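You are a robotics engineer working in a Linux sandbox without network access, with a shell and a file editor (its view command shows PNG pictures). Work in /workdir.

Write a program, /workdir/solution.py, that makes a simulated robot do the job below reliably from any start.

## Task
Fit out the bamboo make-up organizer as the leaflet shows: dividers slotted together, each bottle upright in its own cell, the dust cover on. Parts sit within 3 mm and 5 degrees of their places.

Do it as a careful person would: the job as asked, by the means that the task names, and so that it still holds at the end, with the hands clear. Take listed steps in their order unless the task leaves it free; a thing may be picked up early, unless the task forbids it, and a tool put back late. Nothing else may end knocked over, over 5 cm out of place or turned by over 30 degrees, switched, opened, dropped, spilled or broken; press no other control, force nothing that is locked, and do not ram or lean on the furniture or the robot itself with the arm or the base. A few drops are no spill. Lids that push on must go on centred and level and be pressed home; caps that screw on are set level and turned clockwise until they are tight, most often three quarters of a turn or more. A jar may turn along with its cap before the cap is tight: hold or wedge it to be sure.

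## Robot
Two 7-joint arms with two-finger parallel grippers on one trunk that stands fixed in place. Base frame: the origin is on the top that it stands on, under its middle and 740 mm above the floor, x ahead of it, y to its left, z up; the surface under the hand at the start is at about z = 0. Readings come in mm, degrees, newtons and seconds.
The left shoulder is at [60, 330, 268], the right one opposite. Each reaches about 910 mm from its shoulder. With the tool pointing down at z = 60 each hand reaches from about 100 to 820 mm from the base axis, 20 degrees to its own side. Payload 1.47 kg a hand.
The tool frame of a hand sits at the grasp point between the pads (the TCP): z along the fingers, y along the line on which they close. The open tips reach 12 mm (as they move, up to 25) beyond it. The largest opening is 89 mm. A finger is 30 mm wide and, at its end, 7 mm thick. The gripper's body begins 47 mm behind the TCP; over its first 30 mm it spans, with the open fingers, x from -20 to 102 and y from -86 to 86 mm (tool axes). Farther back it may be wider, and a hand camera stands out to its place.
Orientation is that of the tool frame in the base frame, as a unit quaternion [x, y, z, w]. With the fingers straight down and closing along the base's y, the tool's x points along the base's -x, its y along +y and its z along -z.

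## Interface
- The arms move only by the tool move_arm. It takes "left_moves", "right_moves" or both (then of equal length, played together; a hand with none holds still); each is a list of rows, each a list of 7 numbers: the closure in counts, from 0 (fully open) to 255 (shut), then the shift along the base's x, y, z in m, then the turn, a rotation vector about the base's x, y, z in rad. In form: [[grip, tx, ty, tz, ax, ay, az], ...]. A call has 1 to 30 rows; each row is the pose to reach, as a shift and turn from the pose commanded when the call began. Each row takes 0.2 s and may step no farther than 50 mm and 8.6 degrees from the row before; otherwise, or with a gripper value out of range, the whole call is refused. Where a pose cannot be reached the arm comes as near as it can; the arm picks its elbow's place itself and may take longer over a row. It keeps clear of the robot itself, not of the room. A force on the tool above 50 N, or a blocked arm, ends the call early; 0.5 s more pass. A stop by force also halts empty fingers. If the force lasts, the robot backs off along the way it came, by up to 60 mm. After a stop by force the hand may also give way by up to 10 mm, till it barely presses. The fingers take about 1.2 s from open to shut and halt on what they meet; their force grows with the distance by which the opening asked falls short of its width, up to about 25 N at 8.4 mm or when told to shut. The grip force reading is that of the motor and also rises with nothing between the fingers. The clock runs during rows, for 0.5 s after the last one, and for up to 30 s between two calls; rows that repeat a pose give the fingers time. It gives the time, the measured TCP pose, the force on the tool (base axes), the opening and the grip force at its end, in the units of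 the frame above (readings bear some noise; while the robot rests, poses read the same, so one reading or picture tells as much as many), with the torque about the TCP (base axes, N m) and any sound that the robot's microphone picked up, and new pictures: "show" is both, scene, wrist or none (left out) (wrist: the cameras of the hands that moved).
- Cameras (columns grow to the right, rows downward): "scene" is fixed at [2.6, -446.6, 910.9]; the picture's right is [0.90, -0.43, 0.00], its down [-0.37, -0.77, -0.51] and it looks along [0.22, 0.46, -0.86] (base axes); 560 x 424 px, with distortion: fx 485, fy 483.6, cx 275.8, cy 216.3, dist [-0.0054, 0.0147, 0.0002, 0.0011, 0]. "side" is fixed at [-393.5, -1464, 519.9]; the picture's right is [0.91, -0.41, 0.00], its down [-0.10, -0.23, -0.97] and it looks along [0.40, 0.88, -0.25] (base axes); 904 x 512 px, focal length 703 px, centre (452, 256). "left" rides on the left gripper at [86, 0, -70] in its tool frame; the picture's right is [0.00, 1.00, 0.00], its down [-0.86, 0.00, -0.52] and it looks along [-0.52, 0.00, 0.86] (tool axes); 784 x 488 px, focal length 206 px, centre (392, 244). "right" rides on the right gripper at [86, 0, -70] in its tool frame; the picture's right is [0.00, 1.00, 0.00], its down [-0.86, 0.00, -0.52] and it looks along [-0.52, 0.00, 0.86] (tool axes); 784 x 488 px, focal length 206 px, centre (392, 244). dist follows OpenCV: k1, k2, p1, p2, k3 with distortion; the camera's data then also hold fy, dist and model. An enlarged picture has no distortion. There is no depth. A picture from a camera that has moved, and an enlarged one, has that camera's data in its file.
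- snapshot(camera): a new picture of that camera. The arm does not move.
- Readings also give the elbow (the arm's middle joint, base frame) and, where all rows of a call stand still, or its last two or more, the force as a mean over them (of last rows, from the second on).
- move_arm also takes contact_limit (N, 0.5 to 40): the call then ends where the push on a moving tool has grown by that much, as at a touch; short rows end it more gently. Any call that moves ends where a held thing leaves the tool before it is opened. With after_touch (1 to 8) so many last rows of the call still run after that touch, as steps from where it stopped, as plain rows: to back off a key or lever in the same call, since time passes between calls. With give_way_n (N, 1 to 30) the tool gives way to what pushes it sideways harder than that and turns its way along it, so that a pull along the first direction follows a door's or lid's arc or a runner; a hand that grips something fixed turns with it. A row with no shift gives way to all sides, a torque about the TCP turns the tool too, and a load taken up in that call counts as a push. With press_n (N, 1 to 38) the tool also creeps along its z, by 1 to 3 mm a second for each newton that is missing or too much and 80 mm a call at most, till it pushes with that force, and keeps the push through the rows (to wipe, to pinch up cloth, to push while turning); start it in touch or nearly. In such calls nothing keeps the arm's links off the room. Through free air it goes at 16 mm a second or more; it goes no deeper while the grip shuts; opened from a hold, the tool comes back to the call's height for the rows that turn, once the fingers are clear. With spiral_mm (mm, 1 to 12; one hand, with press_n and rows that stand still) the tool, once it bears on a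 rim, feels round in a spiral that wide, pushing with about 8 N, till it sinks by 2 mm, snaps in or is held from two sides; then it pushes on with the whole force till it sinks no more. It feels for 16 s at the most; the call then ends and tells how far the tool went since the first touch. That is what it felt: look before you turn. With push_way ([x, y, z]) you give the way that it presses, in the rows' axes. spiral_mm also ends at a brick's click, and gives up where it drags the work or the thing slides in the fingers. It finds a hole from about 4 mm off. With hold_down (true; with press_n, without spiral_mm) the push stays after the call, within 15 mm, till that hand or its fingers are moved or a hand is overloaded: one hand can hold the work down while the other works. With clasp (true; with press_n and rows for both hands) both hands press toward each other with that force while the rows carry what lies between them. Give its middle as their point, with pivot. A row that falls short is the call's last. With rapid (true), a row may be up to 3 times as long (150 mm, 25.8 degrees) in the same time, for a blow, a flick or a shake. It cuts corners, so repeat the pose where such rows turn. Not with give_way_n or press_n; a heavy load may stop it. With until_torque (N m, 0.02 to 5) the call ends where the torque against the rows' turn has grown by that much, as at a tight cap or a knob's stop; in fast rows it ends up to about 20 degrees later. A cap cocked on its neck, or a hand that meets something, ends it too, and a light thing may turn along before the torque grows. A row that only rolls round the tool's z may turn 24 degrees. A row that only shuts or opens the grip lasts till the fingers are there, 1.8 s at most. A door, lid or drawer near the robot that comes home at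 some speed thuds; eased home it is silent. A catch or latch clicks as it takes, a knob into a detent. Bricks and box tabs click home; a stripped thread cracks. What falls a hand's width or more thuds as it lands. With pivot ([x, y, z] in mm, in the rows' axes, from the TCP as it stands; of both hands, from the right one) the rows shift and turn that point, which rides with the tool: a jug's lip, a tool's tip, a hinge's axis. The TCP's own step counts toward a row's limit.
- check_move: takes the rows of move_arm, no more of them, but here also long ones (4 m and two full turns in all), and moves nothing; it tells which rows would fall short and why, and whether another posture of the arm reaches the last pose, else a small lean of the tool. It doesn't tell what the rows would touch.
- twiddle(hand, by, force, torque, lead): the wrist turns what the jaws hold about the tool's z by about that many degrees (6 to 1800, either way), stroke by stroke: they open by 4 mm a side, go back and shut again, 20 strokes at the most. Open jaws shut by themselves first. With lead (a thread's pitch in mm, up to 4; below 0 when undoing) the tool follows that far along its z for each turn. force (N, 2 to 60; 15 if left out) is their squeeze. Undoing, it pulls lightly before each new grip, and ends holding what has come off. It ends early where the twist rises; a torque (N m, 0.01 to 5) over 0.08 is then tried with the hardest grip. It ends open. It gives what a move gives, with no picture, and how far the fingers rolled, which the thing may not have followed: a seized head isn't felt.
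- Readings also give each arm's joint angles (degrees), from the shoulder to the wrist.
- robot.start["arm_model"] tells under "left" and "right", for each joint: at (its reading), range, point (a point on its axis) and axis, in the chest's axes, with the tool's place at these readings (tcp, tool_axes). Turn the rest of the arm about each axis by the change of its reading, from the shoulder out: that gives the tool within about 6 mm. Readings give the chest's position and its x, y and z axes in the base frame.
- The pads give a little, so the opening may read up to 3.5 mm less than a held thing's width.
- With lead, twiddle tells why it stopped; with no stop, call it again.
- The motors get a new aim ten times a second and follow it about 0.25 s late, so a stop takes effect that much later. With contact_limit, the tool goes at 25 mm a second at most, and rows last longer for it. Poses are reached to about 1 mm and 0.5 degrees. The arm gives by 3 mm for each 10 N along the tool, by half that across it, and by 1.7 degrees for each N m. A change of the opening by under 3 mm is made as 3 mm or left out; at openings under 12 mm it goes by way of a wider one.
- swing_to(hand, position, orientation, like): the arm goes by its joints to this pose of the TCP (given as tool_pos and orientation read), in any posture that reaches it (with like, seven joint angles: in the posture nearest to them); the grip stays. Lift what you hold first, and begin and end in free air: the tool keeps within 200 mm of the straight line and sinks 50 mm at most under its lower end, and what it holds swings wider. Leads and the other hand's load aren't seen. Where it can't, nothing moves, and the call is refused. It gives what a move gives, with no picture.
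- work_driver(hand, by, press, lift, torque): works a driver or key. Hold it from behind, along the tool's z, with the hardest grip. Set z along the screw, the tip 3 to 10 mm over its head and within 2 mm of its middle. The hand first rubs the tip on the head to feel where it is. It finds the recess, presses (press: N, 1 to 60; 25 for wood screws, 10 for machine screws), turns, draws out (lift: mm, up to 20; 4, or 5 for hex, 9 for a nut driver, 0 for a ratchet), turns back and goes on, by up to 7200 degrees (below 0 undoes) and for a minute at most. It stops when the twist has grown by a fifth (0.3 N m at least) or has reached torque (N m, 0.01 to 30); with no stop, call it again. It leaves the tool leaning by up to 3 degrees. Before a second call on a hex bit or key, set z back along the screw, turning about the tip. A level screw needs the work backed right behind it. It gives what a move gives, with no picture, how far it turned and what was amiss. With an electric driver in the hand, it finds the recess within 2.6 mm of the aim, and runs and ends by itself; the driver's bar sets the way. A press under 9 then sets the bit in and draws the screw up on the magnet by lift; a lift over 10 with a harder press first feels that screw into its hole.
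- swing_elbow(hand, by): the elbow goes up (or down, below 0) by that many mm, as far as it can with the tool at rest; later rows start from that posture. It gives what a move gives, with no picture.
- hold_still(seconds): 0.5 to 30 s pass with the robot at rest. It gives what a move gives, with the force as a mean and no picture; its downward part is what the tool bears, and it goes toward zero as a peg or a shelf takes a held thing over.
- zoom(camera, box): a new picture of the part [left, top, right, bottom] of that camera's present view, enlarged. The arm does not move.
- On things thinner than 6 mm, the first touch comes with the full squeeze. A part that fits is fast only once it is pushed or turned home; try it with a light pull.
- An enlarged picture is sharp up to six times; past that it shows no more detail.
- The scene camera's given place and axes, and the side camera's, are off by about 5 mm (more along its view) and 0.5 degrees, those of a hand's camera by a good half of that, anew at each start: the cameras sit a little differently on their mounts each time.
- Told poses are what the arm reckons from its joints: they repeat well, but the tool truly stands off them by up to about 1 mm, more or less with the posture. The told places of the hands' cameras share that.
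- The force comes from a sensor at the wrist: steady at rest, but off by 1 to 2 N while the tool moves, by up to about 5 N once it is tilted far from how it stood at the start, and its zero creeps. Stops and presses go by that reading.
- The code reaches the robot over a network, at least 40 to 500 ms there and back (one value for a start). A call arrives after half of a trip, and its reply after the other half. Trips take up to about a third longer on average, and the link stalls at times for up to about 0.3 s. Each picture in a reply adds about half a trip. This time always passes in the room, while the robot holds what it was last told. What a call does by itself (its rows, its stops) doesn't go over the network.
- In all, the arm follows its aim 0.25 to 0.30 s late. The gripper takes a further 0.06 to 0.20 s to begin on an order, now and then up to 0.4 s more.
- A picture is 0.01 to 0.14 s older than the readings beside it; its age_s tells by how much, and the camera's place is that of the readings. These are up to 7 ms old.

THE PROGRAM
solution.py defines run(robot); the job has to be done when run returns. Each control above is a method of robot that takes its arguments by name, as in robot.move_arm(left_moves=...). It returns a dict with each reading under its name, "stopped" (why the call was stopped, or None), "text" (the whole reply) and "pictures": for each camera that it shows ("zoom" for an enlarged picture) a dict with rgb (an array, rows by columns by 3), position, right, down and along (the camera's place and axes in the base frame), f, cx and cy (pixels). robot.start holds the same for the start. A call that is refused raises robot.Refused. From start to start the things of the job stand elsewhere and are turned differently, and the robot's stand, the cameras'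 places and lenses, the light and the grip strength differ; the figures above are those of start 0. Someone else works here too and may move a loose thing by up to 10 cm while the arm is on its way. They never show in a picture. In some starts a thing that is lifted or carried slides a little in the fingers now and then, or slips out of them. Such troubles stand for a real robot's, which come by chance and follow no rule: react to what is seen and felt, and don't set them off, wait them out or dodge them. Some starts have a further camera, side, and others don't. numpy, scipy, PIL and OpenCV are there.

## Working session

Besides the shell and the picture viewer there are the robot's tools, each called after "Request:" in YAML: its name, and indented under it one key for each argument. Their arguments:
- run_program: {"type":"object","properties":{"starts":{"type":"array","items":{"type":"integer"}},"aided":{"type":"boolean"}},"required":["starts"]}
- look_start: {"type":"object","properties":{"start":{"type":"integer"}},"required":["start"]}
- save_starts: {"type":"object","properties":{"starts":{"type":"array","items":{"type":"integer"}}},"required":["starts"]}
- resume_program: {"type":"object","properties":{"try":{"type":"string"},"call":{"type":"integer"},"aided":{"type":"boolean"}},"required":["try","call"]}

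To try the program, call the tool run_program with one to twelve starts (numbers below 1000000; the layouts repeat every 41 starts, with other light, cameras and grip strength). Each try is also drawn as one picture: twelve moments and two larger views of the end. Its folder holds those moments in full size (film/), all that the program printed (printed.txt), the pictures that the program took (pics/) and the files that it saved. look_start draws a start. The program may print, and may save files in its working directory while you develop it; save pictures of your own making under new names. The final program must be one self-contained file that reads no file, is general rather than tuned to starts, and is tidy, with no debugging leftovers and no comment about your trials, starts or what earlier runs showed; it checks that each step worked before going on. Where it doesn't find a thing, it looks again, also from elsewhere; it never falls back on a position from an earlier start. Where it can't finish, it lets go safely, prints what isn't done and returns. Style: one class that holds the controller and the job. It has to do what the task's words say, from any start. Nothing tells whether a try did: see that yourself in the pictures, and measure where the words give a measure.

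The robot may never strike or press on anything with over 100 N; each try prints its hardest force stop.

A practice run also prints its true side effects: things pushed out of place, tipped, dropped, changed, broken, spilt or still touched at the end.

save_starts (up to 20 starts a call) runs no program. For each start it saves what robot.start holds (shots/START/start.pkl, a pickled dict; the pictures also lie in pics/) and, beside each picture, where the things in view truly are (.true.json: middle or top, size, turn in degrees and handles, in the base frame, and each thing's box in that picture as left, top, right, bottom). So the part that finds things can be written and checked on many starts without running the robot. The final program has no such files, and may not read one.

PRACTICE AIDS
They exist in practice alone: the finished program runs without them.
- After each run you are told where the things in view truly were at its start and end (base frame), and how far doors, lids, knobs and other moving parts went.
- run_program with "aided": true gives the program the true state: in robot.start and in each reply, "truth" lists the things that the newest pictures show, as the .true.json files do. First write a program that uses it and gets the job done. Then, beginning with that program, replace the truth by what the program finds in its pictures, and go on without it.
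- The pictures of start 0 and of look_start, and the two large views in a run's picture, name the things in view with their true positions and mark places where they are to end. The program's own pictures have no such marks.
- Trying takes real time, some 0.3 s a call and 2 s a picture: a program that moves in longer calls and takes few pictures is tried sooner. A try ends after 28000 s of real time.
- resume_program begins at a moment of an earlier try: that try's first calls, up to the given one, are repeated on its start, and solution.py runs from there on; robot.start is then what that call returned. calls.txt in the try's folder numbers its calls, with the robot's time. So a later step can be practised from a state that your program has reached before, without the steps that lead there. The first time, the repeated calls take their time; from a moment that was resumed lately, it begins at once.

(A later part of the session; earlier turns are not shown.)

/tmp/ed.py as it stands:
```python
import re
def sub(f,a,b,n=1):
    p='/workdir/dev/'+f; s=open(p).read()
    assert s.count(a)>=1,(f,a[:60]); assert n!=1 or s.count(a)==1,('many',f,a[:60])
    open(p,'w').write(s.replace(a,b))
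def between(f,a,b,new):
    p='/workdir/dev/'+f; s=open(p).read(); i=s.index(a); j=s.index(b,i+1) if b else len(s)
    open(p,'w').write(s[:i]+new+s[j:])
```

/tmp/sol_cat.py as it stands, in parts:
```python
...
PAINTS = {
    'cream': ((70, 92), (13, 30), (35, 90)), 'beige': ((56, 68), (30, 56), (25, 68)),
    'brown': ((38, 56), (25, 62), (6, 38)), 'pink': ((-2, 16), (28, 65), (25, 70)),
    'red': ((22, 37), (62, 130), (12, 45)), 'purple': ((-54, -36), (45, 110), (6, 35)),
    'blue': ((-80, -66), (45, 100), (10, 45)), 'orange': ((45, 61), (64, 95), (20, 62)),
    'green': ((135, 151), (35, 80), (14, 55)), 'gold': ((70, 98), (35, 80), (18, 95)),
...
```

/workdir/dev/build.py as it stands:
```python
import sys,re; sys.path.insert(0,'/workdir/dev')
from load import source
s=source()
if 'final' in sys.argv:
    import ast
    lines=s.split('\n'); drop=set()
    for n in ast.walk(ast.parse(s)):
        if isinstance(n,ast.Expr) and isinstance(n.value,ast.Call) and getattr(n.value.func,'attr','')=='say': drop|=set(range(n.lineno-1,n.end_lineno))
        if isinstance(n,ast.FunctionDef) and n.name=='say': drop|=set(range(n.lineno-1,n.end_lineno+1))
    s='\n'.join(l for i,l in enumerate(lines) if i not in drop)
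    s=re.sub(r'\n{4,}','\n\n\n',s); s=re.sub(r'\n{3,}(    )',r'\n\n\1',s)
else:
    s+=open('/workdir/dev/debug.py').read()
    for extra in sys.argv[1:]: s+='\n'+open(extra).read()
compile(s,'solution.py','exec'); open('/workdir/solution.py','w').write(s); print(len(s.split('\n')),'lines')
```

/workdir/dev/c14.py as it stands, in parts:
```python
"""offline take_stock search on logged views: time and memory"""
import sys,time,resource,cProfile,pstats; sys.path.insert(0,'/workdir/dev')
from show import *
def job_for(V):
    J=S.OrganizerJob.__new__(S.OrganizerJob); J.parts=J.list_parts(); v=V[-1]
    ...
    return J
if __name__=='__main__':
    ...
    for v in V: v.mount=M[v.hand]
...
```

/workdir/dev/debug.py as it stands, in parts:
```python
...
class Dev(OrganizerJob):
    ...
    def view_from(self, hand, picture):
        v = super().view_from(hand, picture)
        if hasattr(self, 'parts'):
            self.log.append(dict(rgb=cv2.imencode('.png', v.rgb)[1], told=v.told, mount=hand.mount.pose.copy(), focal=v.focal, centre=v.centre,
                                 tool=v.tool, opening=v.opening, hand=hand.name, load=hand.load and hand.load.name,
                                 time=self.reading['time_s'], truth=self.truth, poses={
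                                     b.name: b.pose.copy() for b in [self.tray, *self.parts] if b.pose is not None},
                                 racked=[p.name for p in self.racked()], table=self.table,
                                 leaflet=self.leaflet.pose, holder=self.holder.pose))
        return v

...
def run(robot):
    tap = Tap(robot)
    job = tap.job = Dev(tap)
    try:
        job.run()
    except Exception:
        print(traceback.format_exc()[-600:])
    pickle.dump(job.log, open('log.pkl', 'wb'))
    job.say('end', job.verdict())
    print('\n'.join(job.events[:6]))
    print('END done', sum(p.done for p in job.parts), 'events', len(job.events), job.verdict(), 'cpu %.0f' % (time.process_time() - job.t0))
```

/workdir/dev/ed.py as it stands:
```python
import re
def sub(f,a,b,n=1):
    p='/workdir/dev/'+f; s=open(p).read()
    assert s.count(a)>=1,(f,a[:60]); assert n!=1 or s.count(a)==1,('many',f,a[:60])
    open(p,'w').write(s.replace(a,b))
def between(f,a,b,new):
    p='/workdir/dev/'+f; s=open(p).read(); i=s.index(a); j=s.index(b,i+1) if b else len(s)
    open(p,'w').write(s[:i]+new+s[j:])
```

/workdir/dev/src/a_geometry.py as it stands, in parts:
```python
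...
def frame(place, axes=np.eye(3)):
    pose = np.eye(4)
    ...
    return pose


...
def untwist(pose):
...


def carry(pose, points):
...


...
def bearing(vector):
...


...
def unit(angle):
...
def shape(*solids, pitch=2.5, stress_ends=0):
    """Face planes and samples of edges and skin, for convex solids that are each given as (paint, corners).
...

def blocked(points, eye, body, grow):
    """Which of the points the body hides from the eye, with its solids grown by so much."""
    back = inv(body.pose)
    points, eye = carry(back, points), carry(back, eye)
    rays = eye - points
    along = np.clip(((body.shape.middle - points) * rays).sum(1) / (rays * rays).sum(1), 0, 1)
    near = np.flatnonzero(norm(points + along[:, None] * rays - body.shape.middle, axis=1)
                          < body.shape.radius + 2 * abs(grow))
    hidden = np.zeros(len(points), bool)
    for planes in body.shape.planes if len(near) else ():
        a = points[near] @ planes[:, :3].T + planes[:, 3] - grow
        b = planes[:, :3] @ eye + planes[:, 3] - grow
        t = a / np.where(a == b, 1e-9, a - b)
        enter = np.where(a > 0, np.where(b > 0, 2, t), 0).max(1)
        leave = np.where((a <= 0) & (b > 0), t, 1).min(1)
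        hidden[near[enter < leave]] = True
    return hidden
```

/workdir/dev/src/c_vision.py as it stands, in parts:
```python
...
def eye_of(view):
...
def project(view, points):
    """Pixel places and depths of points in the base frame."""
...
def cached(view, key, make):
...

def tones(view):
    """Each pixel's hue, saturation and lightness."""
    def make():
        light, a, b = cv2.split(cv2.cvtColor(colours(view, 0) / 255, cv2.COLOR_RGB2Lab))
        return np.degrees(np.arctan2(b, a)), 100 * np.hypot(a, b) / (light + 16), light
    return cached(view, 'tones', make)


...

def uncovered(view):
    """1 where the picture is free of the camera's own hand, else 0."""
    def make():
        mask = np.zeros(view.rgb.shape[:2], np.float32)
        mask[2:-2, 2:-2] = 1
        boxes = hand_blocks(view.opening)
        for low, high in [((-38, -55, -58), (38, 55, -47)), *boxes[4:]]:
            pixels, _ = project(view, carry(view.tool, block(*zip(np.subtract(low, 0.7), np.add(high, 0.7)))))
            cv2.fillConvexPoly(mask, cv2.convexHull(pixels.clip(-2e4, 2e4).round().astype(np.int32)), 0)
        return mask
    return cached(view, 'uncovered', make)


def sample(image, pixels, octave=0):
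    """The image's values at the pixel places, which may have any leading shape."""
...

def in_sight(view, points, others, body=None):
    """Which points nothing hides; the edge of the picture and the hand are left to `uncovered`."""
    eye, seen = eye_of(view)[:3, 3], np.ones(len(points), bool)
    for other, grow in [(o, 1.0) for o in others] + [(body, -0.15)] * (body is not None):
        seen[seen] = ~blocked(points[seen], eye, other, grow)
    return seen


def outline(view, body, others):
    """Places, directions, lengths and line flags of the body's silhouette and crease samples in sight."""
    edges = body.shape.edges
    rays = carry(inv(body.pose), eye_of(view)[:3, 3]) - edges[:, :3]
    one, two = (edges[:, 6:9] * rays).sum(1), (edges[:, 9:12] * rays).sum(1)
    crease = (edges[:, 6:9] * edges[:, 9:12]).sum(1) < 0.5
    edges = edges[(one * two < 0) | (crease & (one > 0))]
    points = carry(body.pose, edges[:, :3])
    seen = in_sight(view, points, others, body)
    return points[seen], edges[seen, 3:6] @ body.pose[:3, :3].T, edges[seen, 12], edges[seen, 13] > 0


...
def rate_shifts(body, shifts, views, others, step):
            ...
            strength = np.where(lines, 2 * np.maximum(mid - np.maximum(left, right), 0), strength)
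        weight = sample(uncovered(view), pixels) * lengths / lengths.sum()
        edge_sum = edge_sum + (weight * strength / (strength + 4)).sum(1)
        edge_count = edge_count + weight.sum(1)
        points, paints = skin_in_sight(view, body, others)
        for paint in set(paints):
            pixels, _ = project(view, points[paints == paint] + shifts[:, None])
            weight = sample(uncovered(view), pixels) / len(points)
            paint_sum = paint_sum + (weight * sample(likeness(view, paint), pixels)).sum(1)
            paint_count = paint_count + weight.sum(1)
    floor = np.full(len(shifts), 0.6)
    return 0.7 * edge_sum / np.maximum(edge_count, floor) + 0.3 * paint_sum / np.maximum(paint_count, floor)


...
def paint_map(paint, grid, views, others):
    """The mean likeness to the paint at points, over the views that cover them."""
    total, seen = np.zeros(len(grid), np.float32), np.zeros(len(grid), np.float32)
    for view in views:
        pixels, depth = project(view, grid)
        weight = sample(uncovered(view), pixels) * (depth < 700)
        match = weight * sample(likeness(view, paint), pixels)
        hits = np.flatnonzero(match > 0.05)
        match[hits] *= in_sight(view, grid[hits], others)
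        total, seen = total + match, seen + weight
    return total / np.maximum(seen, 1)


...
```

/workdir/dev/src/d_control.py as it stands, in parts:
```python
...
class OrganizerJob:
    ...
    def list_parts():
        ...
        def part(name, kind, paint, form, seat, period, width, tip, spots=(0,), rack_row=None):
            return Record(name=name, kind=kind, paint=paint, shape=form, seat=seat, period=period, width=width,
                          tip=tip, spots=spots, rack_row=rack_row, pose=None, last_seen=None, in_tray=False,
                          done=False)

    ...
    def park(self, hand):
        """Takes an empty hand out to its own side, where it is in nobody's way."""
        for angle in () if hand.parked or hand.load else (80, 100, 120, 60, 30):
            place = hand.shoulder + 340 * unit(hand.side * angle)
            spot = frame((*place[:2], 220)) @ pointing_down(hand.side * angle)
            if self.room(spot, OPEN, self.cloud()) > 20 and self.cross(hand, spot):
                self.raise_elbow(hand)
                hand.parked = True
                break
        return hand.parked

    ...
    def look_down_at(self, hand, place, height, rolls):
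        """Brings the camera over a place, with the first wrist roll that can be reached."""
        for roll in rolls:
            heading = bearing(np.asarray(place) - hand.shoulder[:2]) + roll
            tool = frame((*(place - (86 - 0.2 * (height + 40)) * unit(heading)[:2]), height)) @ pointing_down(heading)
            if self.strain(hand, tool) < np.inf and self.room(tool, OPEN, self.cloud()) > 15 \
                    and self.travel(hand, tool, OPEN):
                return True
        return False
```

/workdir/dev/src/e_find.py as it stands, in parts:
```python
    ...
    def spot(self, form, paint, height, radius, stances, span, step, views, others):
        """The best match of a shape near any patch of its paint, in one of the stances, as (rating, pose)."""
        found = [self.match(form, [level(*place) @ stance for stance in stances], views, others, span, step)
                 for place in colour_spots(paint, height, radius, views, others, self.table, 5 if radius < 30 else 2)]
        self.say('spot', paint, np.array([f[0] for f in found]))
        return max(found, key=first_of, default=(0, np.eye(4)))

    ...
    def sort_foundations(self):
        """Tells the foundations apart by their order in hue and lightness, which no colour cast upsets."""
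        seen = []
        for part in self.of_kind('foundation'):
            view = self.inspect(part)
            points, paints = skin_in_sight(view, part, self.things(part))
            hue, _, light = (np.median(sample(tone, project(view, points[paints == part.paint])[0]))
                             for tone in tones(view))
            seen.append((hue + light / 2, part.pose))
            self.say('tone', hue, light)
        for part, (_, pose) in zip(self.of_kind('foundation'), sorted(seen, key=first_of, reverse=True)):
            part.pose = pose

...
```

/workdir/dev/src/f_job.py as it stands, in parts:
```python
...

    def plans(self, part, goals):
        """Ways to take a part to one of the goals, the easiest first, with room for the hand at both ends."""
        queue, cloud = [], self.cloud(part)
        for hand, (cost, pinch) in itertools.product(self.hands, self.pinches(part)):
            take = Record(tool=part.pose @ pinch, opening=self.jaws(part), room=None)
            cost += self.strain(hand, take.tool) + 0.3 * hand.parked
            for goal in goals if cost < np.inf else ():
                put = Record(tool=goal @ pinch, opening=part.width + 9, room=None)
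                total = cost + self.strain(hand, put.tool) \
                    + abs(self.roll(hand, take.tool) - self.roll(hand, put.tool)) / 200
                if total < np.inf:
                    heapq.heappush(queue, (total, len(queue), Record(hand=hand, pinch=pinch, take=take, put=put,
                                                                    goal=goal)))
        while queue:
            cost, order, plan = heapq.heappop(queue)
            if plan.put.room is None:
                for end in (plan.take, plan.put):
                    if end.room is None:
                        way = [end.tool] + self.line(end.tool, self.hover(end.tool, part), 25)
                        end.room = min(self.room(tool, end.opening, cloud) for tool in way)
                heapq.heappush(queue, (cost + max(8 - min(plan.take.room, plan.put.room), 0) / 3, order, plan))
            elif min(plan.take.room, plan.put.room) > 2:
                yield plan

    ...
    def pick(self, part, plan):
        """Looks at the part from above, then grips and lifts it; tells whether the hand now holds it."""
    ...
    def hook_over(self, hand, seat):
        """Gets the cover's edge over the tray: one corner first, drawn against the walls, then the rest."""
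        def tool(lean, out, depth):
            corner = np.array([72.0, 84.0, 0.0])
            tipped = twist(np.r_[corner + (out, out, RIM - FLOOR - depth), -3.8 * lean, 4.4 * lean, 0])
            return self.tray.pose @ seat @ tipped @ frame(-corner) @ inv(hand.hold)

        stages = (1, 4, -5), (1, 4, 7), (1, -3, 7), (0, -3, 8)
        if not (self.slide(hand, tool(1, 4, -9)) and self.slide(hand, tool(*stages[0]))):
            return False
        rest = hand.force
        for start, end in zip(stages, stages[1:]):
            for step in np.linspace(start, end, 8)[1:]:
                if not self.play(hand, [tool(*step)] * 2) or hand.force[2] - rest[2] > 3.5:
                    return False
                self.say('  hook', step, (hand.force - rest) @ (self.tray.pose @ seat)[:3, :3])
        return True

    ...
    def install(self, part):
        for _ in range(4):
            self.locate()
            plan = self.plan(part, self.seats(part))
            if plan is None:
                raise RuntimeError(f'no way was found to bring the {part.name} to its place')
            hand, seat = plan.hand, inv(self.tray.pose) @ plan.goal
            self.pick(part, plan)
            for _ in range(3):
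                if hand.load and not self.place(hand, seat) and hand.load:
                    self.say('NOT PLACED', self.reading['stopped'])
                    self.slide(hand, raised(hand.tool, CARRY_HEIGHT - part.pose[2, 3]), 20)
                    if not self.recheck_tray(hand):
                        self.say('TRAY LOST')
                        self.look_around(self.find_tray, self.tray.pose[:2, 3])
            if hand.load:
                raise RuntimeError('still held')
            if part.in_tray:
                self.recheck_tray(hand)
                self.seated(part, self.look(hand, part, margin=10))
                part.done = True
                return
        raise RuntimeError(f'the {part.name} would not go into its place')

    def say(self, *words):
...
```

```bash
cd /workdir
cat > /tmp/e2.py <<'E'
import sys; sys.path.insert(0,'/workdir/dev')
from ed import *
between('src/c_vision.py','def tones(view','def uncovered(','''def tones(view, pixels):
    """Hue, saturation and lightness at the pixel places."""
    smooth = cached(view, 'smooth', lambda: cv2.GaussianBlur(view.rgb, (0, 0), 0.8))
    lab = cv2.cvtColor(sample(smooth, pixels).reshape(1, -1, 3) / np.float32(255), cv2.COLOR_RGB2Lab)
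    light, a, b = lab.reshape(-1, 3).T.reshape((3,) + pixels.shape[:-1])
    return np.degrees(np.arctan2(b, a)), 100 * np.hypot(a, b) / (light + 16), light


def likeness(view, paint, pixels):
    """From 0 to 1, how well the pixel places match the paint."""
    match = np.float32(1)
    for tone, (low, high), soft in zip(tones(view, pixels), PAINTS[paint], (7, 8, 10)):
        match = match * np.clip(1 - np.maximum(low - tone, tone - high) / soft, 0, 1)
    return match


''')
sub('src/c_vision.py','sample(likeness(view, paint), pixels)','likeness(view, paint, pixels)',2)
sub('src/e_find.py','''            hue, _, light = (np.median(sample(tone, project(view, points[paints == part.paint])[0]))
                             for tone in tones(view))
''','''            hue, _, light = np.median(tones(view, project(view, points[paints == part.paint])[0]), axis=1)
''')
between('src/c_vision.py','def in_sight(','def outline(','''def in_sight(view, points, others, body=None):
    """Which points nothing hides; the edge of the picture and the hand are left to `uncovered`."""
    eye, seen = eye_of(view)[:3, 3], np.ones(len(points), bool)
    if len(points) and len(others):
        middle = points.mean(0)
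        gaps = gaps_to_rays(np.array([carry(other.pose, other.shape.middle) for other in others]), middle, eye)
        spread = norm(points - middle, axis=1).max() + 2
        for other in (other for other, gap in zip(others, gaps) if gap < other.shape.radius + spread):
            seen[seen] = ~blocked(points[seen], eye, other, 1.0)
    if body is not None:
        seen[seen] = ~blocked(points[seen], eye, body, -0.15)
    return seen


''')
between('src/a_geometry.py','def blocked(','    hidden = np.zeros','''def gaps_to_rays(places, starts, eye):
    """How far places lie from the stretches between starts and the eye."""
    rays = eye - starts
    along = np.clip(((places - starts) * rays).sum(-1) / (rays * rays).sum(-1), 0, 1)
    return norm(starts + along[:, None] * rays - places, axis=1)


def blocked(points, eye, body, grow):
    """Which of the points the body hides from the eye, with its solids grown by so much."""
    back = inv(body.pose)
    points, eye = carry(back, points), carry(back, eye)
    near = np.flatnonzero(gaps_to_rays(body.shape.middle, points, eye) < body.shape.radius + 2 * abs(grow))
''')
sub('src/c_vision.py','''        pixels, depth = project(view, grid)
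        weight = sample(uncovered(view), pixels) * (depth < 700)
        match = weight * likeness(view, paint, pixels)
        hits = np.flatnonzero(match > 0.05)
        match[hits] *= in_sight(view, grid[hits], others)
        total, seen = total + match, seen + weight
''','''        pixels, depth = project(view, grid)
        covered = np.flatnonzero((sample(uncovered(view), pixels) > 0.5) & (depth < 700))
        if len(covered):
            match = likeness(view, paint, pixels[covered])
            match[match > 0.05] *= in_sight(view, grid[covered[match > 0.05]], others)
            total[covered] += match
            seen[covered] += 1
''')
sub('src/d_control.py','''hand.shoulder + 340 * unit(hand.side * angle)
            spot = frame((*place[:2], 220))''','''hand.shoulder + 430 * unit(hand.side * angle)
            spot = frame((*place[:2], 260))''')
sub('src/d_control.py','''        """Brings the camera over a place, with the first wrist roll that can be reached."""
        for roll in rolls:
            heading = bearing(np.asarray(place) - hand.shoulder[:2]) + roll
''','''        """Brings the camera over a place, or as near as the shoulder allows, with the first wrist roll in reach."""
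        outward = np.asarray(place) - hand.shoulder[:2]
        place = hand.shoulder[:2] + outward * max(1, 270 / norm(outward))
        for roll in rolls:
            heading = bearing(outward) + roll
''')
sub('src/e_find.py','''        self.say('spot', paint,''','''        taken = np.array([carry(other.pose, other.shape.middle) for other in others])
        found = [(score, pose) for score, pose in found if norm(taken - carry(pose, form.middle), axis=1).min() > 20]
        self.say('spot', paint,''')
sub('src/f_job.py','''    def plans(self, part, goals):
        """Ways to take a part to one of the goals, the easiest first, with room for the hand at both ends."""
''','''    def plans(self, part, goals):
        """Ways to take a part to one of the goals, with room for the hand at both ends.

        The easiest come first, and those like the ones that have failed come late.
        """
''')
sub('src/f_job.py','''+ 0.3 * hand.parked
''','''+ 0.3 * hand.parked
            cost += sum(1 + 3 * (norm(untwist(inv(pinch) @ other.pinch)) < 40)
                        for other in part.failed if other.hand is hand)
''')
sub('src/d_control.py','''done=False)''','''done=False, failed=[])''')
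sub('src/f_job.py','''            self.pick(part, plan)
''','''            if not self.pick(part, plan) and part.pose is not None:
                self.say('NOT PICKED', part.name)
                part.failed.append(plan)
''')
sub('src/f_job.py','(0, -3, 8)\n','(0, -3, 8), (0, -0.5, 15)\n')
sub('src/f_job.py','np.linspace(start, end, 8)','np.linspace(start, end, 6)')
sub('src/f_job.py','''                self.say('  hook', step, (hand.force - rest) @ (self.tray.pose @ seat)[:3, :3])
''','''            self.say('  hook', step, (hand.force - rest) @ (self.tray.pose @ seat)[:3, :3])
''')
E
python3 /tmp/e2.py && python3 dev/c14.py 019_start47 | grep -v "^$" | cut -c1-130 | tail -27
```

```text
spot brown [0.68 0.44 0.61 0.31 0.26]
spot cream [0.4  0.45 0.26 0.43 0.38]
spot beige [0.67 0.39 0.37 0.34 0.33]
spot brown [0.68 0.44 0.61 0.31 0.26]
spot cream [0.4  0.45 0.26 0.43 0.38]
spot beige [0.67 0.39 0.37 0.34 0.33]
spot brown [0.61 0.31 0.26 0.58]
spot wood [0.73 0.37 0.18 0.38 0.24]
cpu 29.450577252000002 MB 366
         7441968 function calls (7441495 primitive calls) in 25.715 seconds
   Ordered by: cumulative time
   List reduced from 286 to 14 due to restriction <14>
   ncalls  tottime  percall  cumtime  percall filename:lineno(function)
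        1    0.000    0.000   25.715   25.715 /tmp/sol_cat.py:1016(locate)
       11    0.001    0.000   25.715    2.338 /tmp/sol_cat.py:973(find)
       17    0.004    0.000   24.793    1.458 /tmp/sol_cat.py:913(spot)
       80    0.001    0.000   22.537    0.282 /tmp/sol_cat.py:907(match)
       80    0.004    0.000   22.010    0.275 /tmp/sol_cat.py:586(best_fit)
  376/111    0.001    0.000   19.476    0.175 {built-in method builtins.max}
       24    0.000    0.000   19.476    0.811 /tmp/sol_cat.py:989(<genexpr>)
      963    0.973    0.001   13.008    0.014 /tmp/sol_cat.py:421(rate_shifts)
       80    0.013    0.000   11.419    0.143 /tmp/sol_cat.py:452(search)
    11268    0.507    0.000    9.520    0.001 /tmp/sol_cat.py:371(in_sight)
      204    0.360    0.002    8.962    0.044 /tmp/sol_cat.py:482(fit)
     6777    0.627    0.000    7.749    0.001 /tmp/sol_cat.py:385(outline)
    31836    4.142    0.000    7.726    0.000 /tmp/sol_cat.py:161(blocked)
   395918    3.861    0.000    3.861    0.000 {method 'reduce' of 'numpy.ufunc' objects}
```

```bash
cd /workdir && python3 - <<'E'
import sys; sys.path.insert(0,'/workdir/dev')
from ed import *
sub('debug.py',"'cpu %.0f' % (time.process_time() - job.t0))","'cpu %.0f MB %d' % (time.process_time() - job.t0, __import__('resource').getrusage(0).ru_maxrss // 1024))")
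sub('debug.py',"cv2.imencode('.png', v.rgb)[1]","cv2.imencode('.jpg', v.rgb, [cv2.IMWRITE_JPEG_QUALITY, 98, cv2.IMWRITE_JPEG_SAMPLING_FACTOR, cv2.IMWRITE_JPEG_SAMPLING_FACTOR_444])[1]")
E
python3 -c "import cv2; print(cv2.__version__, cv2.IMWRITE_JPEG_SAMPLING_FACTOR_444)"; python3 dev/build.py; df -h /workdir | tail -1; du -sh runs
```

```text
4.12.0 1118481
1503 lines
/dev/vda        252G  3.2G   78G   4% /
1.5G	runs
```

Request:
run_program:
  starts: [42,43,45,53,63,67,77,75]
  aided: true

```text
start 42: the program ran to its end; ended at 981 s after 728 calls; force stops 0; side effects: none; picture: runs/020_start42/film.png
truly, at the start (base frame, mm): bamboo organizer middle [223.0, 43.0, 19.0], turned -93.0 degrees; long brown divider middle [207.0, 240.0, 23.0], turned -95.0 degrees; short cream divider middle [286.0, 232.0, 23.0], turned -95.0 degrees; long brown divider middle [247.0, 236.0, 23.0], turned -95.0 degrees; short cream divider middle [326.0, 229.0, 23.0], turned -95.0 degrees; brown foundation bottle middle [380.0, -375.0, 37.0], turned -112.0 degrees; beige foundation bottle middle [186.0, -188.0, 37.0], turned 136.0 degrees; cream foundation bottle middle [512.0, -252.0, 37.0], turned 28.0 degrees; purple nail lacquer bottle middle [291.0, -297.0, 35.0], turned -98.0 degrees; red nail lacquer bottle middle [484.0, -40.0, 35.0], turned 89.0 degrees; pink nail lacquer bottle middle [325.0, -180.0, 35.0], turned 92.0 degrees; green serum bottle middle [341.0, -108.0, 39.0], turned 73.0 degrees; orange serum bottle middle [399.0, -8.0, 39.0], turned -95.0 degrees; blue serum bottle middle [396.0, -213.0, 39.0], turned 77.0 degrees; clear dust cover middle [573.0, 305.0, 55.0], turned 77.0 degrees; organizer leaflet middle [691.0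, -103.0, 133.0], turned -87.0 degrees
truly, at the end (base frame, mm): bamboo organizer middle [223.0, 43.0, 19.0], turned -93.0 degrees; long brown divider middle [222.0, 29.0, 23.0], turned -3.0 degrees; short cream divider middle [250.0, 41.0, 23.0], turned -94.0 degrees; long brown divider middle [225.0, 74.0, 23.0], turned -3.0 degrees; short cream divider middle [197.0, 45.0, 23.0], turned -94.0 degrees; brown foundation bottle middle [280.0, 89.0, 45.0], turned -95.0 degrees; beige foundation bottle middle [227.0, 92.0, 45.0], turned 86.0 degrees; cream foundation bottle middle [173.0, 95.0, 45.0], turned 86.0 degrees; purple nail lacquer bottle middle [276.0, 49.0, 43.0], turned -93.0 degrees; red nail lacquer bottle middle [225.0, 51.0, 43.0], turned 86.0 degrees; pink nail lacquer bottle middle [172.0, 55.0, 43.0], turned 86.0 degrees; green serum bottle middle [274.0, -1.0, 47.0], turned 111.0 degrees; orange serum bottle middle [221.0, 3.0, 47.0], turned -96.0 degrees; blue serum bottle middle [168.0, 6.0, 47.0], turned 132.0 degrees; clear dust cover middle [223.0, 44.0, 63.0], turned 87.0 degrees
[ 544|c373|v55] SHORT left None [  -0.85   -0.94 -122.1    -0.32   -0.04   -0.22] 34.80 [ 
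[ 544|c373|v55] NOT PICKED beige foundation
END done 14 events 2 worst 2.0 mm 2 deg; bad: [] cpu 75 MB 412

start 43: the program ran to its end; ended at 625 s after 1075 calls; force stops 0; side effects: none; picture: runs/020_start43/film.png
truly, at the start (base frame, mm): bamboo organizer middle [218.0, 112.0, 19.0], turned 141.0 degrees; long brown divider middle [346.0, 336.0, 23.0], turned -63.0 degrees; short cream divider middle [418.0, 372.0, 23.0], turned -63.0 degrees; long brown divider middle [382.0, 354.0, 23.0], turned -63.0 degrees; short cream divider middle [453.0, 390.0, 23.0], turned -63.0 degrees; brown foundation bottle middle [471.0, -199.0, 37.0], turned -137.0 degrees; beige foundation bottle middle [494.0, -35.0, 37.0], turned -37.0 degrees; cream foundation bottle middle [162.0, -187.0, 37.0], turned -75.0 degrees; purple nail lacquer bottle middle [303.0, -201.0, 35.0], turned 28.0 degrees; red nail lacquer bottle middle [413.0, 118.0, 35.0], turned -31.0 degrees; pink nail lacquer bottle middle [501.0, -294.0, 35.0], turned 63.0 degrees; green serum bottle middle [383.0, -7.0, 39.0], turned 16.0 degrees; orange serum bottle middle [230.0, -74.0, 39.0], turned 62.0 degrees; blue serum bottle middle [384.0, -140.0, 39.0], turned 4.0 degrees; clear dust cover middle [627.0, 404.0, 55.0], turned -119.0 degrees; divider holder middle [400.0, 363.0, 9.0], turned -63.0 degrees
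truly, at the end (base frame, mm): bamboo organizer middle [218.0, 112.0, 19.0], turned 141.0 degrees; long brown divider middle [346.0, 336.0, 23.0], turned -63.0 degrees; short cream divider middle [418.0, 372.0, 23.0], turned -63.0 degrees; long brown divider middle [382.0, 354.0, 23.0], turned -63.0 degrees; short cream divider middle [453.0, 390.0, 23.0], turned -63.0 degrees; brown foundation bottle middle [471.0, -199.0, 37.0], turned -137.0 degrees; beige foundation bottle middle [494.0, -35.0, 37.0], turned -37.0 degrees; cream foundation bottle middle [162.0, -187.0, 37.0], turned -75.0 degrees; purple nail lacquer bottle middle [303.0, -201.0, 35.0], turned 28.0 degrees; red nail lacquer bottle middle [413.0, 118.0, 35.0], turned -31.0 degrees; pink nail lacquer bottle middle [501.0, -294.0, 35.0], turned 63.0 degrees; green serum bottle middle [383.0, -7.0, 39.0], turned 16.0 degrees; orange serum bottle middle [230.0, -74.0, 39.0], turned 62.0 degrees; blue serum bottle middle [384.0, -140.0, 39.0], turned 4.0 degrees; clear dust cover middle [627.0, 404.0, 55.0], turned -119.0 degrees
Stopped: the brown foundation was not found. Not done: long divider 1, long divider 2, short divider 1, short divider 2, cream foundation, beige foundation, brown foundation, pink lacquer, red lacquer, purple lacquer, blue serum, orange serum, green serum, dust cover
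[ 167|c76|v19] SHORT left None [-886.9   175.3     6.8     0.04    0.46  158.8 ] 88.80 [-0
[ 212|c175|v19] LOSE brown foundation [ 470.6  -199.33   -0.  ] {'name': 'brown foundation
END done 0 events 2 worst 504.8 mm 156 deg; bad: 14 cpu 111 MB 436

start 45: the program ran to its end; ended at 1020 s after 686 calls; force stops 0; side effects: none; picture: runs/020_start45/film.png
truly, at the start (base frame, mm): bamboo organizer middle [334.0, 34.0, 19.0], turned -177.0 degrees; long brown divider middle [228.0, 268.0, 23.0], turned -106.0 degrees; short cream divider middle [305.0, 246.0, 23.0], turned -106.0 degrees; long brown divider middle [266.0, 257.0, 23.0], turned -106.0 degrees; short cream divider middle [343.0, 235.0, 23.0], turned -106.0 degrees; brown foundation bottle middle [157.0, -375.0, 37.0], turned -127.0 degrees; beige foundation bottle middle [207.0, -6.0, 37.0], turned 2.0 degrees; cream foundation bottle middle [551.0, -219.0, 37.0], turned -44.0 degrees; purple nail lacquer bottle middle [237.0, -103.0, 35.0], turned 93.0 degrees; red nail lacquer bottle middle [331.0, -275.0, 35.0], turned -9.0 degrees; pink nail lacquer bottle middle [474.0, -210.0, 35.0], turned -132.0 degrees; green serum bottle middle [489.0, 1.0, 39.0], turned 76.0 degrees; orange serum bottle middle [222.0, -209.0, 39.0], turned -23.0 degrees; blue serum bottle middle [407.0, -197.0, 39.0], turned -150.0 degrees; clear dust cover middle [507.0, 365.0, 55.0], turned -175.0 degrees; organizer leaflet middle [692.0, -159.0, 133.0], turned -88.0 degrees
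truly, at the end (base frame, mm): bamboo organizer middle [334.0, 34.0, 19.0], turned -177.0 degrees; long brown divider middle [319.0, 33.0, 23.0], turned -87.0 degrees; short cream divider middle [335.0, 7.0, 23.0], turned -176.0 degrees; long brown divider middle [364.0, 35.0, 23.0], turned -86.0 degrees; short cream divider middle [332.0, 60.0, 23.0], turned -177.0 degrees; brown foundation bottle middle [385.0, -15.0, 45.0], turned 3.0 degrees; beige foundation bottle middle [383.0, 37.0, 45.0], turned 4.0 degrees; cream foundation bottle middle [380.0, 89.0, 45.0], turned 4.0 degrees; purple nail lacquer bottle middle [345.0, -18.0, 43.0], turned 4.0 degrees; red nail lacquer bottle middle [342.0, 35.0, 43.0], turned 3.0 degrees; pink nail lacquer bottle middle [339.0, 86.0, 43.0], turned -177.0 degrees; green serum bottle middle [296.0, -21.0, 47.0], turned 75.0 degrees; orange serum bottle middle [293.0, 31.0, 47.0], turned -22.0 degrees; blue serum bottle middle [290.0, 85.0, 47.0], turned -106.0 degrees; clear dust cover middle [335.0, 34.0, 63.0], turned -176.0 degrees
[ 615|c389|v63] SHORT right None [ 0.27 -0.23 -9.6  -0.04  0.34 -0.06] 34.80 [0.5 0.5 0.4]
[ 618|c391|v63] NOT PICKED brown foundation
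END done 14 events 2 worst 1.5 mm 1 deg; bad: [] cpu 62 MB 409

start 53: the program ran to its end; ended at 403 s after 231 calls; force stops 0; side effects: og long1 is still touched; picture: runs/020_start53/film.png
truly, at the start (base frame, mm): bamboo organizer middle [285.0, 66.0, 19.0], turned 12.0 degrees; long brown divider middle [154.0, 315.0, 23.0], turned -83.0 degrees; short cream divider middle [233.0, 325.0, 23.0], turned -83.0 degrees; long brown divider middle [194.0, 320.0, 23.0], turned -83.0 degrees; short cream divider middle [273.0, 330.0, 23.0], turned -83.0 degrees; brown foundation bottle middle [473.0, -236.0, 37.0], turned 46.0 degrees; beige foundation bottle middle [458.0, -102.0, 37.0], turned -53.0 degrees; cream foundation bottle middle [113.0, -219.0, 37.0], turned -32.0 degrees; purple nail lacquer bottle middle [389.0, -239.0, 35.0], turned -120.0 degrees; red nail lacquer bottle middle [177.0, -170.0, 35.0], turned 61.0 degrees; pink nail lacquer bottle middle [302.0, -168.0, 35.0], turned -128.0 degrees; green serum bottle middle [359.0, -90.0, 39.0], turned 113.0 degrees; orange serum bottle middle [440.0, 134.0, 39.0], turned 69.0 degrees; blue serum bottle middle [246.0, -277.0, 39.0], turned -92.0 degrees; clear dust cover middle [449.0, 298.0, 55.0], turned 4.0 degrees; organizer leaflet middle [628.0, -90.0, 133.0], turned -91.0 degrees
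truly, at the end (base frame, mm): bamboo organizer middle [285.0, 66.0, 19.0], turned 12.0 degrees; long brown divider middle [154.0, 315.0, 23.0], turned -83.0 degrees; short cream divider middle [233.0, 325.0, 23.0], turned -83.0 degrees; long brown divider middle [256.0, 56.0, 123.0], turned -78.0 degrees; short cream divider middle [273.0, 330.0, 23.0], turned -83.0 degrees; brown foundation bottle middle [473.0, -236.0, 37.0], turned 46.0 degrees; beige foundation bottle middle [458.0, -102.0, 37.0], turned -53.0 degrees; cream foundation bottle middle [113.0, -219.0, 37.0], turned -32.0 degrees; purple nail lacquer bottle middle [389.0, -239.0, 35.0], turned -120.0 degrees; red nail lacquer bottle middle [177.0, -170.0, 35.0], turned 61.0 degrees; pink nail lacquer bottle middle [302.0, -168.0, 35.0], turned -128.0 degrees; green serum bottle middle [359.0, -90.0, 39.0], turned 113.0 degrees; orange serum bottle middle [440.0, 134.0, 39.0], turned 69.0 degrees; blue serum bottle middle [246.0, -277.0, 39.0], turned -92.0 degrees; clear dust cover middle [449.0, 298.0, 55.0], turned 4.0 degrees; divider holder middle [214.0, 322.0, 9.0], turned -83.0 degrees
Stopped: still held. Not done: long divider 1, long divider 2, short divider 1, short divider 2, cream foundation, beige foundation, brown foundation, pink lacquer, red lacquer, purple lacquer, blue serum, orange serum, green serum, dust cover
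[ 229|c105|v21] LOSE long divider 1 [193.45 318.53  85.98] {'name': 'long brown divider', 
[ 229|c105|v21] DROP right stopped in row 5 (right hand): the held thing left the tool; th
[ 292|c141|v26] LOADOFF [ 1.66 -0.05 -8.42] yaw -0.11 tilt 0 gap 4.70
[ 298|c145|v28] LOADOFF [ 1.6  -0.4  -7.62] yaw -0.06 tilt 0 gap 4.70
[ 325|c166|v28] NOT PLACED None
[ 329|c172|v31] LOADOFF [ 1.75 -0.03 -7.81] yaw 0.04 tilt 0 gap 4.70
END done 0 events 11 worst 423.3 mm 95 deg; bad: 14 cpu 50 MB 416

start 63: the program ran to its end; ended at 988 s after 766 calls; force stops 0; side effects: none; picture: runs/020_start63/film.png
truly, at the start (base frame, mm): bamboo organizer middle [361.0, -145.0, 19.0], turned 47.0 degrees; long brown divider middle [65.0, -147.0, 23.0], turned -48.0 degrees; short cream divider middle [125.0, -93.0, 23.0], turned -48.0 degrees; long brown divider middle [95.0, -120.0, 23.0], turned -48.0 degrees; short cream divider middle [154.0, -66.0, 23.0], turned -48.0 degrees; brown foundation bottle middle [452.0, -310.0, 37.0], turned -137.0 degrees; beige foundation bottle middle [535.0, -290.0, 37.0], turned 73.0 degrees; cream foundation bottle middle [500.0, -64.0, 37.0], turned 132.0 degrees; purple nail lacquer bottle middle [209.0, -334.0, 35.0], turned -95.0 degrees; red nail lacquer bottle middle [501.0, -535.0, 35.0], turned 112.0 degrees; pink nail lacquer bottle middle [393.0, -461.0, 35.0], turned 44.0 degrees; green serum bottle middle [441.0, 10.0, 39.0], turned -150.0 degrees; orange serum bottle middle [581.0, -479.0, 39.0], turned 48.0 degrees; blue serum bottle middle [508.0, -211.0, 39.0], turned 127.0 degrees; clear dust cover middle [332.0, 171.0, 55.0], turned 114.0 degrees; organizer leaflet middle [658.0, 26.0, 133.0],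 turned -47.0 degrees
truly, at the end (base frame, mm): bamboo organizer middle [361.0, -146.0, 19.0], turned 46.0 degrees; long brown divider middle [371.0, -135.0, 23.0], turned 136.0 degrees; short cream divider middle [342.0, -127.0, 23.0], turned 46.0 degrees; long brown divider middle [340.0, -168.0, 23.0], turned -44.0 degrees; short cream divider middle [380.0, -164.0, 23.0], turned 46.0 degrees; brown foundation bottle middle [289.0, -144.0, 45.0], turned -133.0 degrees; beige foundation bottle middle [327.0, -181.0, 45.0], turned 46.0 degrees; cream foundation bottle middle [367.0, -218.0, 45.0], turned 46.0 degrees; purple nail lacquer bottle middle [318.0, -115.0, 43.0], turned -134.0 degrees; red nail lacquer bottle middle [356.0, -151.0, 43.0], turned -133.0 degrees; pink nail lacquer bottle middle [395.0, -188.0, 43.0], turned 47.0 degrees; green serum bottle middle [351.0, -80.0, 47.0], turned -145.0 degrees; orange serum bottle middle [389.0, -117.0, 47.0], turned 104.0 degrees; blue serum bottle middle [428.0, -153.0, 47.0], turned 127.0 degrees; clear dust cover middle [361.0, -146.0, 63.0], turned 47.0 degrees
[  42|c22|v5] SHORT left stopped in row 17 (left hand): the arm was blocked (forearm on so
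[ 103|c59|v13] SHORT left stopped in row 2 (left hand): the arm was blocked; the commanded
[ 105|c63|v13] SHORT left stopped in row 2 (left hand): the arm was blocked; the commanded
[ 927|c714|v116] NOT PLACED None
END done 14 events 4 worst 1.9 mm 1 deg; bad: [] cpu 70 MB 410

start 67: the program ran to its end; ended at 1128 s after 757 calls; force stops 0; side effects: none; picture: runs/020_start67/film.png
truly, at the start (base frame, mm): bamboo organizer middle [177.0, -11.0, 19.0], turned -13.0 degrees; long brown divider middle [152.0, 206.0, 23.0], turned -81.0 degrees; short cream divider middle [231.0, 218.0, 23.0], turned -81.0 degrees; long brown divider middle [191.0, 212.0, 23.0], turned -81.0 degrees; short cream divider middle [270.0, 225.0, 23.0], turned -81.0 degrees; brown foundation bottle middle [63.0, -238.0, 37.0], turned -170.0 degrees; beige foundation bottle middle [186.0, -198.0, 37.0], turned 48.0 degrees; cream foundation bottle middle [153.0, -286.0, 37.0], turned 25.0 degrees; purple nail lacquer bottle middle [220.0, -344.0, 35.0], turned 15.0 degrees; red nail lacquer bottle middle [254.0, -189.0, 35.0], turned -87.0 degrees; pink nail lacquer bottle middle [369.0, 27.0, 35.0], turned 161.0 degrees; green serum bottle middle [-34.0, -119.0, 39.0], turned 45.0 degrees; orange serum bottle middle [94.0, -172.0, 39.0], turned 68.0 degrees; blue serum bottle middle [366.0, -113.0, 39.0], turned 56.0 degrees; clear dust cover middle [446.0, 289.0, 55.0], turned 54.0 degrees; organizer leaflet middle [537.0, -60.0, 133.0], turned -89.0 degrees
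truly, at the end (base frame, mm): bamboo organizer middle [176.0, -12.0, 19.0], turned -13.0 degrees; long brown divider middle [190.0, -16.0, 23.0], turned -103.0 degrees; short cream divider middle [181.0, 13.0, 23.0], turned -13.0 degrees; long brown divider middle [146.0, -5.0, 23.0], turned -103.0 degrees; short cream divider middle [170.0, -38.0, 23.0], turned -13.0 degrees; brown foundation bottle middle [140.0, 51.0, 45.0], turned 165.0 degrees; beige foundation bottle middle [127.0, -1.0, 45.0], turned -13.0 degrees; cream foundation bottle middle [117.0, -53.0, 45.0], turned -12.0 degrees; purple nail lacquer bottle middle [180.0, 42.0, 43.0], turned 165.0 degrees; red nail lacquer bottle middle [167.0, -10.0, 43.0], turned -13.0 degrees; pink nail lacquer bottle middle [156.0, -62.0, 43.0], turned 168.0 degrees; green serum bottle middle [228.0, 30.0, 47.0], turned -19.0 degrees; orange serum bottle middle [216.0, -22.0, 47.0], turned 49.0 degrees; blue serum bottle middle [204.0, -73.0, 47.0], turned 96.0 degrees; clear dust cover middle [176.0, -12.0, 63.0], turned -13.0 degrees

END done 14 events 0 worst 1.3 mm 2 deg; bad: [] cpu 77 MB 422

start 77: the program ran to its end; ended at 967 s after 662 calls; force stops 0; side effects: none; picture: runs/020_start77/film.png
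truly, at the start (base frame, mm): bamboo organizer middle [385.0, -50.0, 19.0], turned -107.0 degrees; long brown divider middle [75.0, 108.0, 23.0], turned -72.0 degrees; short cream divider middle [151.0, 133.0, 23.0], turned -72.0 degrees; long brown divider middle [113.0, 121.0, 23.0], turned -72.0 degrees; short cream divider middle [189.0, 145.0, 23.0], turned -72.0 degrees; brown foundation bottle middle [310.0, -230.0, 37.0], turned 145.0 degrees; beige foundation bottle middle [504.0, -379.0, 37.0], turned -17.0 degrees; cream foundation bottle middle [357.0, -296.0, 37.0], turned -122.0 degrees; purple nail lacquer bottle middle [254.0, -321.0, 35.0], turned -129.0 degrees; red nail lacquer bottle middle [233.0, -16.0, 35.0], turned -170.0 degrees; pink nail lacquer bottle middle [-4.0, -91.0, 35.0], turned 73.0 degrees; green serum bottle middle [166.0, -417.0, 39.0], turned 130.0 degrees; orange serum bottle middle [227.0, -202.0, 39.0], turned -114.0 degrees; blue serum bottle middle [265.0, -386.0, 39.0], turned -71.0 degrees; clear dust cover middle [416.0, 252.0, 55.0], turned -1.0 degrees; organizer leaflet middle [625.0, -75.0, 133.0], turned -93.0 degrees
truly, at the end (base frame, mm): bamboo organizer middle [385.0, -50.0, 19.0], turned -107.0 degrees; long brown divider middle [381.0, -64.0, 23.0], turned 163.0 degrees; short cream divider middle [411.0, -58.0, 23.0], turned -107.0 degrees; long brown divider middle [394.0, -20.0, 23.0], turned 163.0 degrees; short cream divider middle [360.0, -42.0, 23.0], turned -107.0 degrees; brown foundation bottle middle [450.0, -19.0, 45.0], turned 73.0 degrees; beige foundation bottle middle [401.0, -2.0, 45.0], turned 73.0 degrees; cream foundation bottle middle [350.0, 14.0, 45.0], turned -107.0 degrees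; purple nail lacquer bottle middle [438.0, -56.0, 43.0], turned -108.0 degrees; red nail lacquer bottle middle [388.0, -42.0, 43.0], turned -107.0 degrees; pink nail lacquer bottle middle [337.0, -27.0, 43.0], turned 73.0 degrees; green serum bottle middle [423.0, -104.0, 47.0], turned -154.0 degrees; orange serum bottle middle [373.0, -89.0, 47.0], turned -131.0 degrees; blue serum bottle middle [323.0, -73.0, 47.0], turned 0.0 degrees; clear dust cover middle [386.0, -49.0, 63.0], turned -108.0 degrees

END done 14 events 0 worst 2.1 mm 1 deg; bad: [] cpu 62 MB 403

start 75: the program ran to its end; ended at 1018 s after 738 calls; force stops 0; side effects: none; picture: runs/020_start75/film.png
truly, at the start (base frame, mm): bamboo organizer middle [278.0, -28.0, 19.0], turned -90.0 degrees; long brown divider middle [231.0, 200.0, 23.0], turned -94.0 degrees; short cream divider middle [311.0, 195.0, 23.0], turned -94.0 degrees; long brown divider middle [271.0, 197.0, 23.0], turned -94.0 degrees; short cream divider middle [351.0, 192.0, 23.0], turned -94.0 degrees; brown foundation bottle middle [371.0, -243.0, 37.0], turned -48.0 degrees; beige foundation bottle middle [68.0, -221.0, 37.0], turned -48.0 degrees; cream foundation bottle middle [435.0, -29.0, 37.0], turned -56.0 degrees; purple nail lacquer bottle middle [57.0, -81.0, 35.0], turned 65.0 degrees; red nail lacquer bottle middle [463.0, 50.0, 35.0], turned 137.0 degrees; pink nail lacquer bottle middle [243.0, -416.0, 35.0], turned 143.0 degrees; green serum bottle middle [297.0, -219.0, 39.0], turned 111.0 degrees; orange serum bottle middle [145.0, -74.0, 39.0], turned 105.0 degrees; blue serum bottle middle [438.0, -244.0, 39.0], turned -19.0 degrees; clear dust cover middle [431.0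, 410.0, 55.0], turned -85.0 degrees; divider holder middle [291.0, 196.0, 9.0], turned -94.0 degrees
truly, at the end (base frame, mm): bamboo organizer middle [278.0, -28.0, 19.0], turned -90.0 degrees; long brown divider middle [278.0, -43.0, 23.0], turned -1.0 degrees; short cream divider middle [305.0, -28.0, 23.0], turned -91.0 degrees; long brown divider middle [278.0, 2.0, 23.0], turned 0.0 degrees; short cream divider middle [252.0, -28.0, 23.0], turned -90.0 degrees; brown foundation bottle middle [331.0, 21.0, 45.0], turned -91.0 degrees; beige foundation bottle middle [278.0, 21.0, 45.0], turned -91.0 degrees; cream foundation bottle middle [225.0, 20.0, 45.0], turned -89.0 degrees; purple nail lacquer bottle middle [331.0, -20.0, 43.0], turned 89.0 degrees; red nail lacquer bottle middle [277.0, -21.0, 43.0], turned 91.0 degrees; pink nail lacquer bottle middle [225.0, -20.0, 43.0], turned -92.0 degrees; green serum bottle middle [331.0, -70.0, 47.0], turned 110.0 degrees; orange serum bottle middle [278.0, -70.0, 47.0], turned 99.0 degrees; blue serum bottle middle [225.0, -68.0, 47.0], turned 24.0 degrees; clear dust cover middle [279.0, -27.0, 63.0], turned -90.0 degrees
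[ 347|c212|v37] LOADOFF [-4.17  0.16 -0.49] yaw 0.10 tilt 1 gap 4.80
[ 864|c621|v108] MOVED green serum bo [377.0, -179.0, 39.0] by 89 tilt 0 yaw 113.00 111.00
[ 875|c626|v108] NOT PICKED green serum
[ 879|c632|v109] LOSE green serum [ 297.22 -219.43    0.  ] {'name': 'green serum bottle',
END done 14 events 4 worst 1.4 mm 2 deg; bad: [] cpu 66 MB 418
```

```bash
cd /workdir && grep -v "check:\|spot [a-z]" runs/020_start53/log.txt | sed -n '9,200p' | cut -c1-330 | head -48
```

```text
[ 192|c83|v20] stock {'tray': (286, 67, 12), 'long divider 1': (193, 321, -82), 'long divider 2': (154, 315, -82), 'short divider 1': (273, 332, -82), 'short divider 2': (233, 326, -82), 'cream foundation': (113, -220, 148), 'beige foundation': (458, -102, 127), 'brown foundation': (473, -237, 46), 'pink lacquer': (303, -168, 49
[ 202|c95|v20] plan long divider 1 right spot 51.20 tilt 12.00 rolls 22.98 48.93 room 13.50 12.44
[ 217|c100|v21] recheck long divider 1 0.68 [ 1.99  0.47 -0.42]
[ 228|c104|v21] grip 4.70 [ 39.  44.  42. 102. -38.  38.   1.]
[ 229|c105|v21] LOSE long divider 1 [193.45 318.53  85.98] {'name': 'long brown divider', 'centre': [194.0, 318.0, 23.0], 'size': [153.0, 5.0, 30.0], 'yaw': -83.0, 'tilt': 0, 'foot_top_z': [8.0, 38.0]}
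[ 229|c105|v21] DROP right stopped in row 5 (right hand): the held thing left the tool; the commanded pose is now the measured one [-3.7  -0.33 13.12 -0.13 -0.01 -0.34] 0.00 [ 0.5  0.1 -0.2]
[ 259|c122|v22] plan long divider 1 right spot -9.37 tilt 22.00 rolls 23.42 48.85 room 5.15 12.50
[ 272|c127|v23] recheck long divider 1 0.67 [ 3.92 -5.38 -1.22]
[ 275|c130|v24] recheck long divider 1 0.68 [-3.06  0.42 -0.04]
[ 287|c136|v24] grip 4.70 [ 46.  45.  33. 101. -32.  22.  -2.]
[ 292|c140|v25] tray 0.79 0.94 [-0.34 -2.03  0.05]
[ 292|c141|v26]   slid? -0.00 [-2.25  0.38 -4.93  0.09  3.79  0.04]
[ 292|c141|v26] load 0.58 [-0.48  0.29 -0.01 -0.05  0.06  0.06]
[ 292|c141|v26] LOADOFF [ 1.66 -0.05 -8.42] yaw -0.11 tilt 0 gap 4.70
[ 298|c144|v27] tray 0.82 0.99 [ 0.33  0.44 -0.14]
[ 298|c145|v28]   slid? 0.03 [-2.36  0.33 -3.76  0.06  3.52 -0.06]
[ 298|c145|v28] load 0.53 [ 0.16  0.2  -0.03 -0.02  0.21  0.  ]
[ 298|c145|v28] LOADOFF [ 1.6  -0.4  -7.62] yaw -0.06 tilt 0 gap 4.70
[ 325|c166|v28] ease False left 21.7 21.7:-0.6,-0.5,3.1 21.8:-0.5,-0.5,3.2 21.7:-0.4,-0.6,3.0 21.5:-0.6,-0.9,3.6 21.5:-0.5,-0.8,3.5
[ 325|c166|v28] NOT PLACED None
[ 327|c168|v29] tray 0.80 0.99 [-0.14 -0.21  0.04]
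[ 329|c171|v30] tray 0.79 1.00 [ 0.1   0.04 -0.02]
[ 329|c172|v31]   slid? 0.03 [-7.56 -0.34  8.15 -0.03 11.03 -0.02]
[ 329|c172|v31] load 0.60 [-0.99 -0.35 -0.03 -0.06  0.12 -0.07]
[ 329|c172|v31] LOADOFF [ 1.75 -0.03 -7.81] yaw 0.04 tilt 0 gap 4.70
[ 335|c175|v32] tray 0.82 1.00 [0.2  0.24 0.  ]
[ 335|c176|v33]   slid? 0.02 [-4.73  0.34  1.48  0.09 10.08 -0.07]
[ 335|c176|v33] load 0.55 [ 0.9   0.19  0.03 -0.03 -0.01  0.07]
[ 335|c176|v33] LOADOFF [ 1.51 -0.03 -8.22] yaw 0.12 tilt 0 gap 4.70
[ 362|c197|v33] ease False left 21.0 21.1:0.1,-0.8,3.6 21.1:-0.0,-0.7,3.5 21.1:0.0,-0.6,3.5 21.3:-0.2,0.7,1.2 20.6:-0.6,-0.0,3.8 20.6:-0.5,0.1,3.9
[ 362|c197|v33] NOT PLACED None
[ 364|c199|v34] tray 0.80 1.00 [-0.47 -0.34 -0.03]
[ 366|c202|v35] tray 0.80 1.00 [0.1  0.2  0.01]
[ 366|c203|v36]   slid? 0.02 [-7.19 -0.29  7.47 -0.02 10.15 -0.06]
[ 366|c203|v36] load 0.61 [-0.98 -0.32 -0.01 -0.05  0.04 -0.07]
[ 366|c203|v36] LOADOFF [ 1.88  0.24 -8.07] yaw 0.16 tilt 1 gap 4.70
[ 372|c206|v37] tray 0.82 0.99 [-0.22 -0.11  0.03]
[ 372|c207|v38]   slid? 0.07 [-6.5   0.07  4.59  0.03 11.13  0.08]
[ 372|c207|v38] load 0.56 [ 0.74 -0.03  0.05 -0.04 -0.03  0.18]
[ 372|c207|v38] LOADOFF [ 1.39 -0.09 -7.89] yaw 0.11 tilt 1 gap 4.70
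[ 401|c229|v38] ease False left 19.6 19.8:0.8,0.3,3.1 19.9:-0.8,0.0,1.7 19.3:-0.3,-0.5,4.8 19.3:-0.1,-0.6,4.9 19.5:0.9,-0.0,3.9 19.4:-0.3,-0.4,3.5
[ 401|c229|v38] NOT PLACED None
[ 403|c231|v39] tray 0.80 1.00 [ 0.19 -0.03  0.  ]
[ 403|c231|v39] end worst 423.3 mm 95 deg; bad: 14
```

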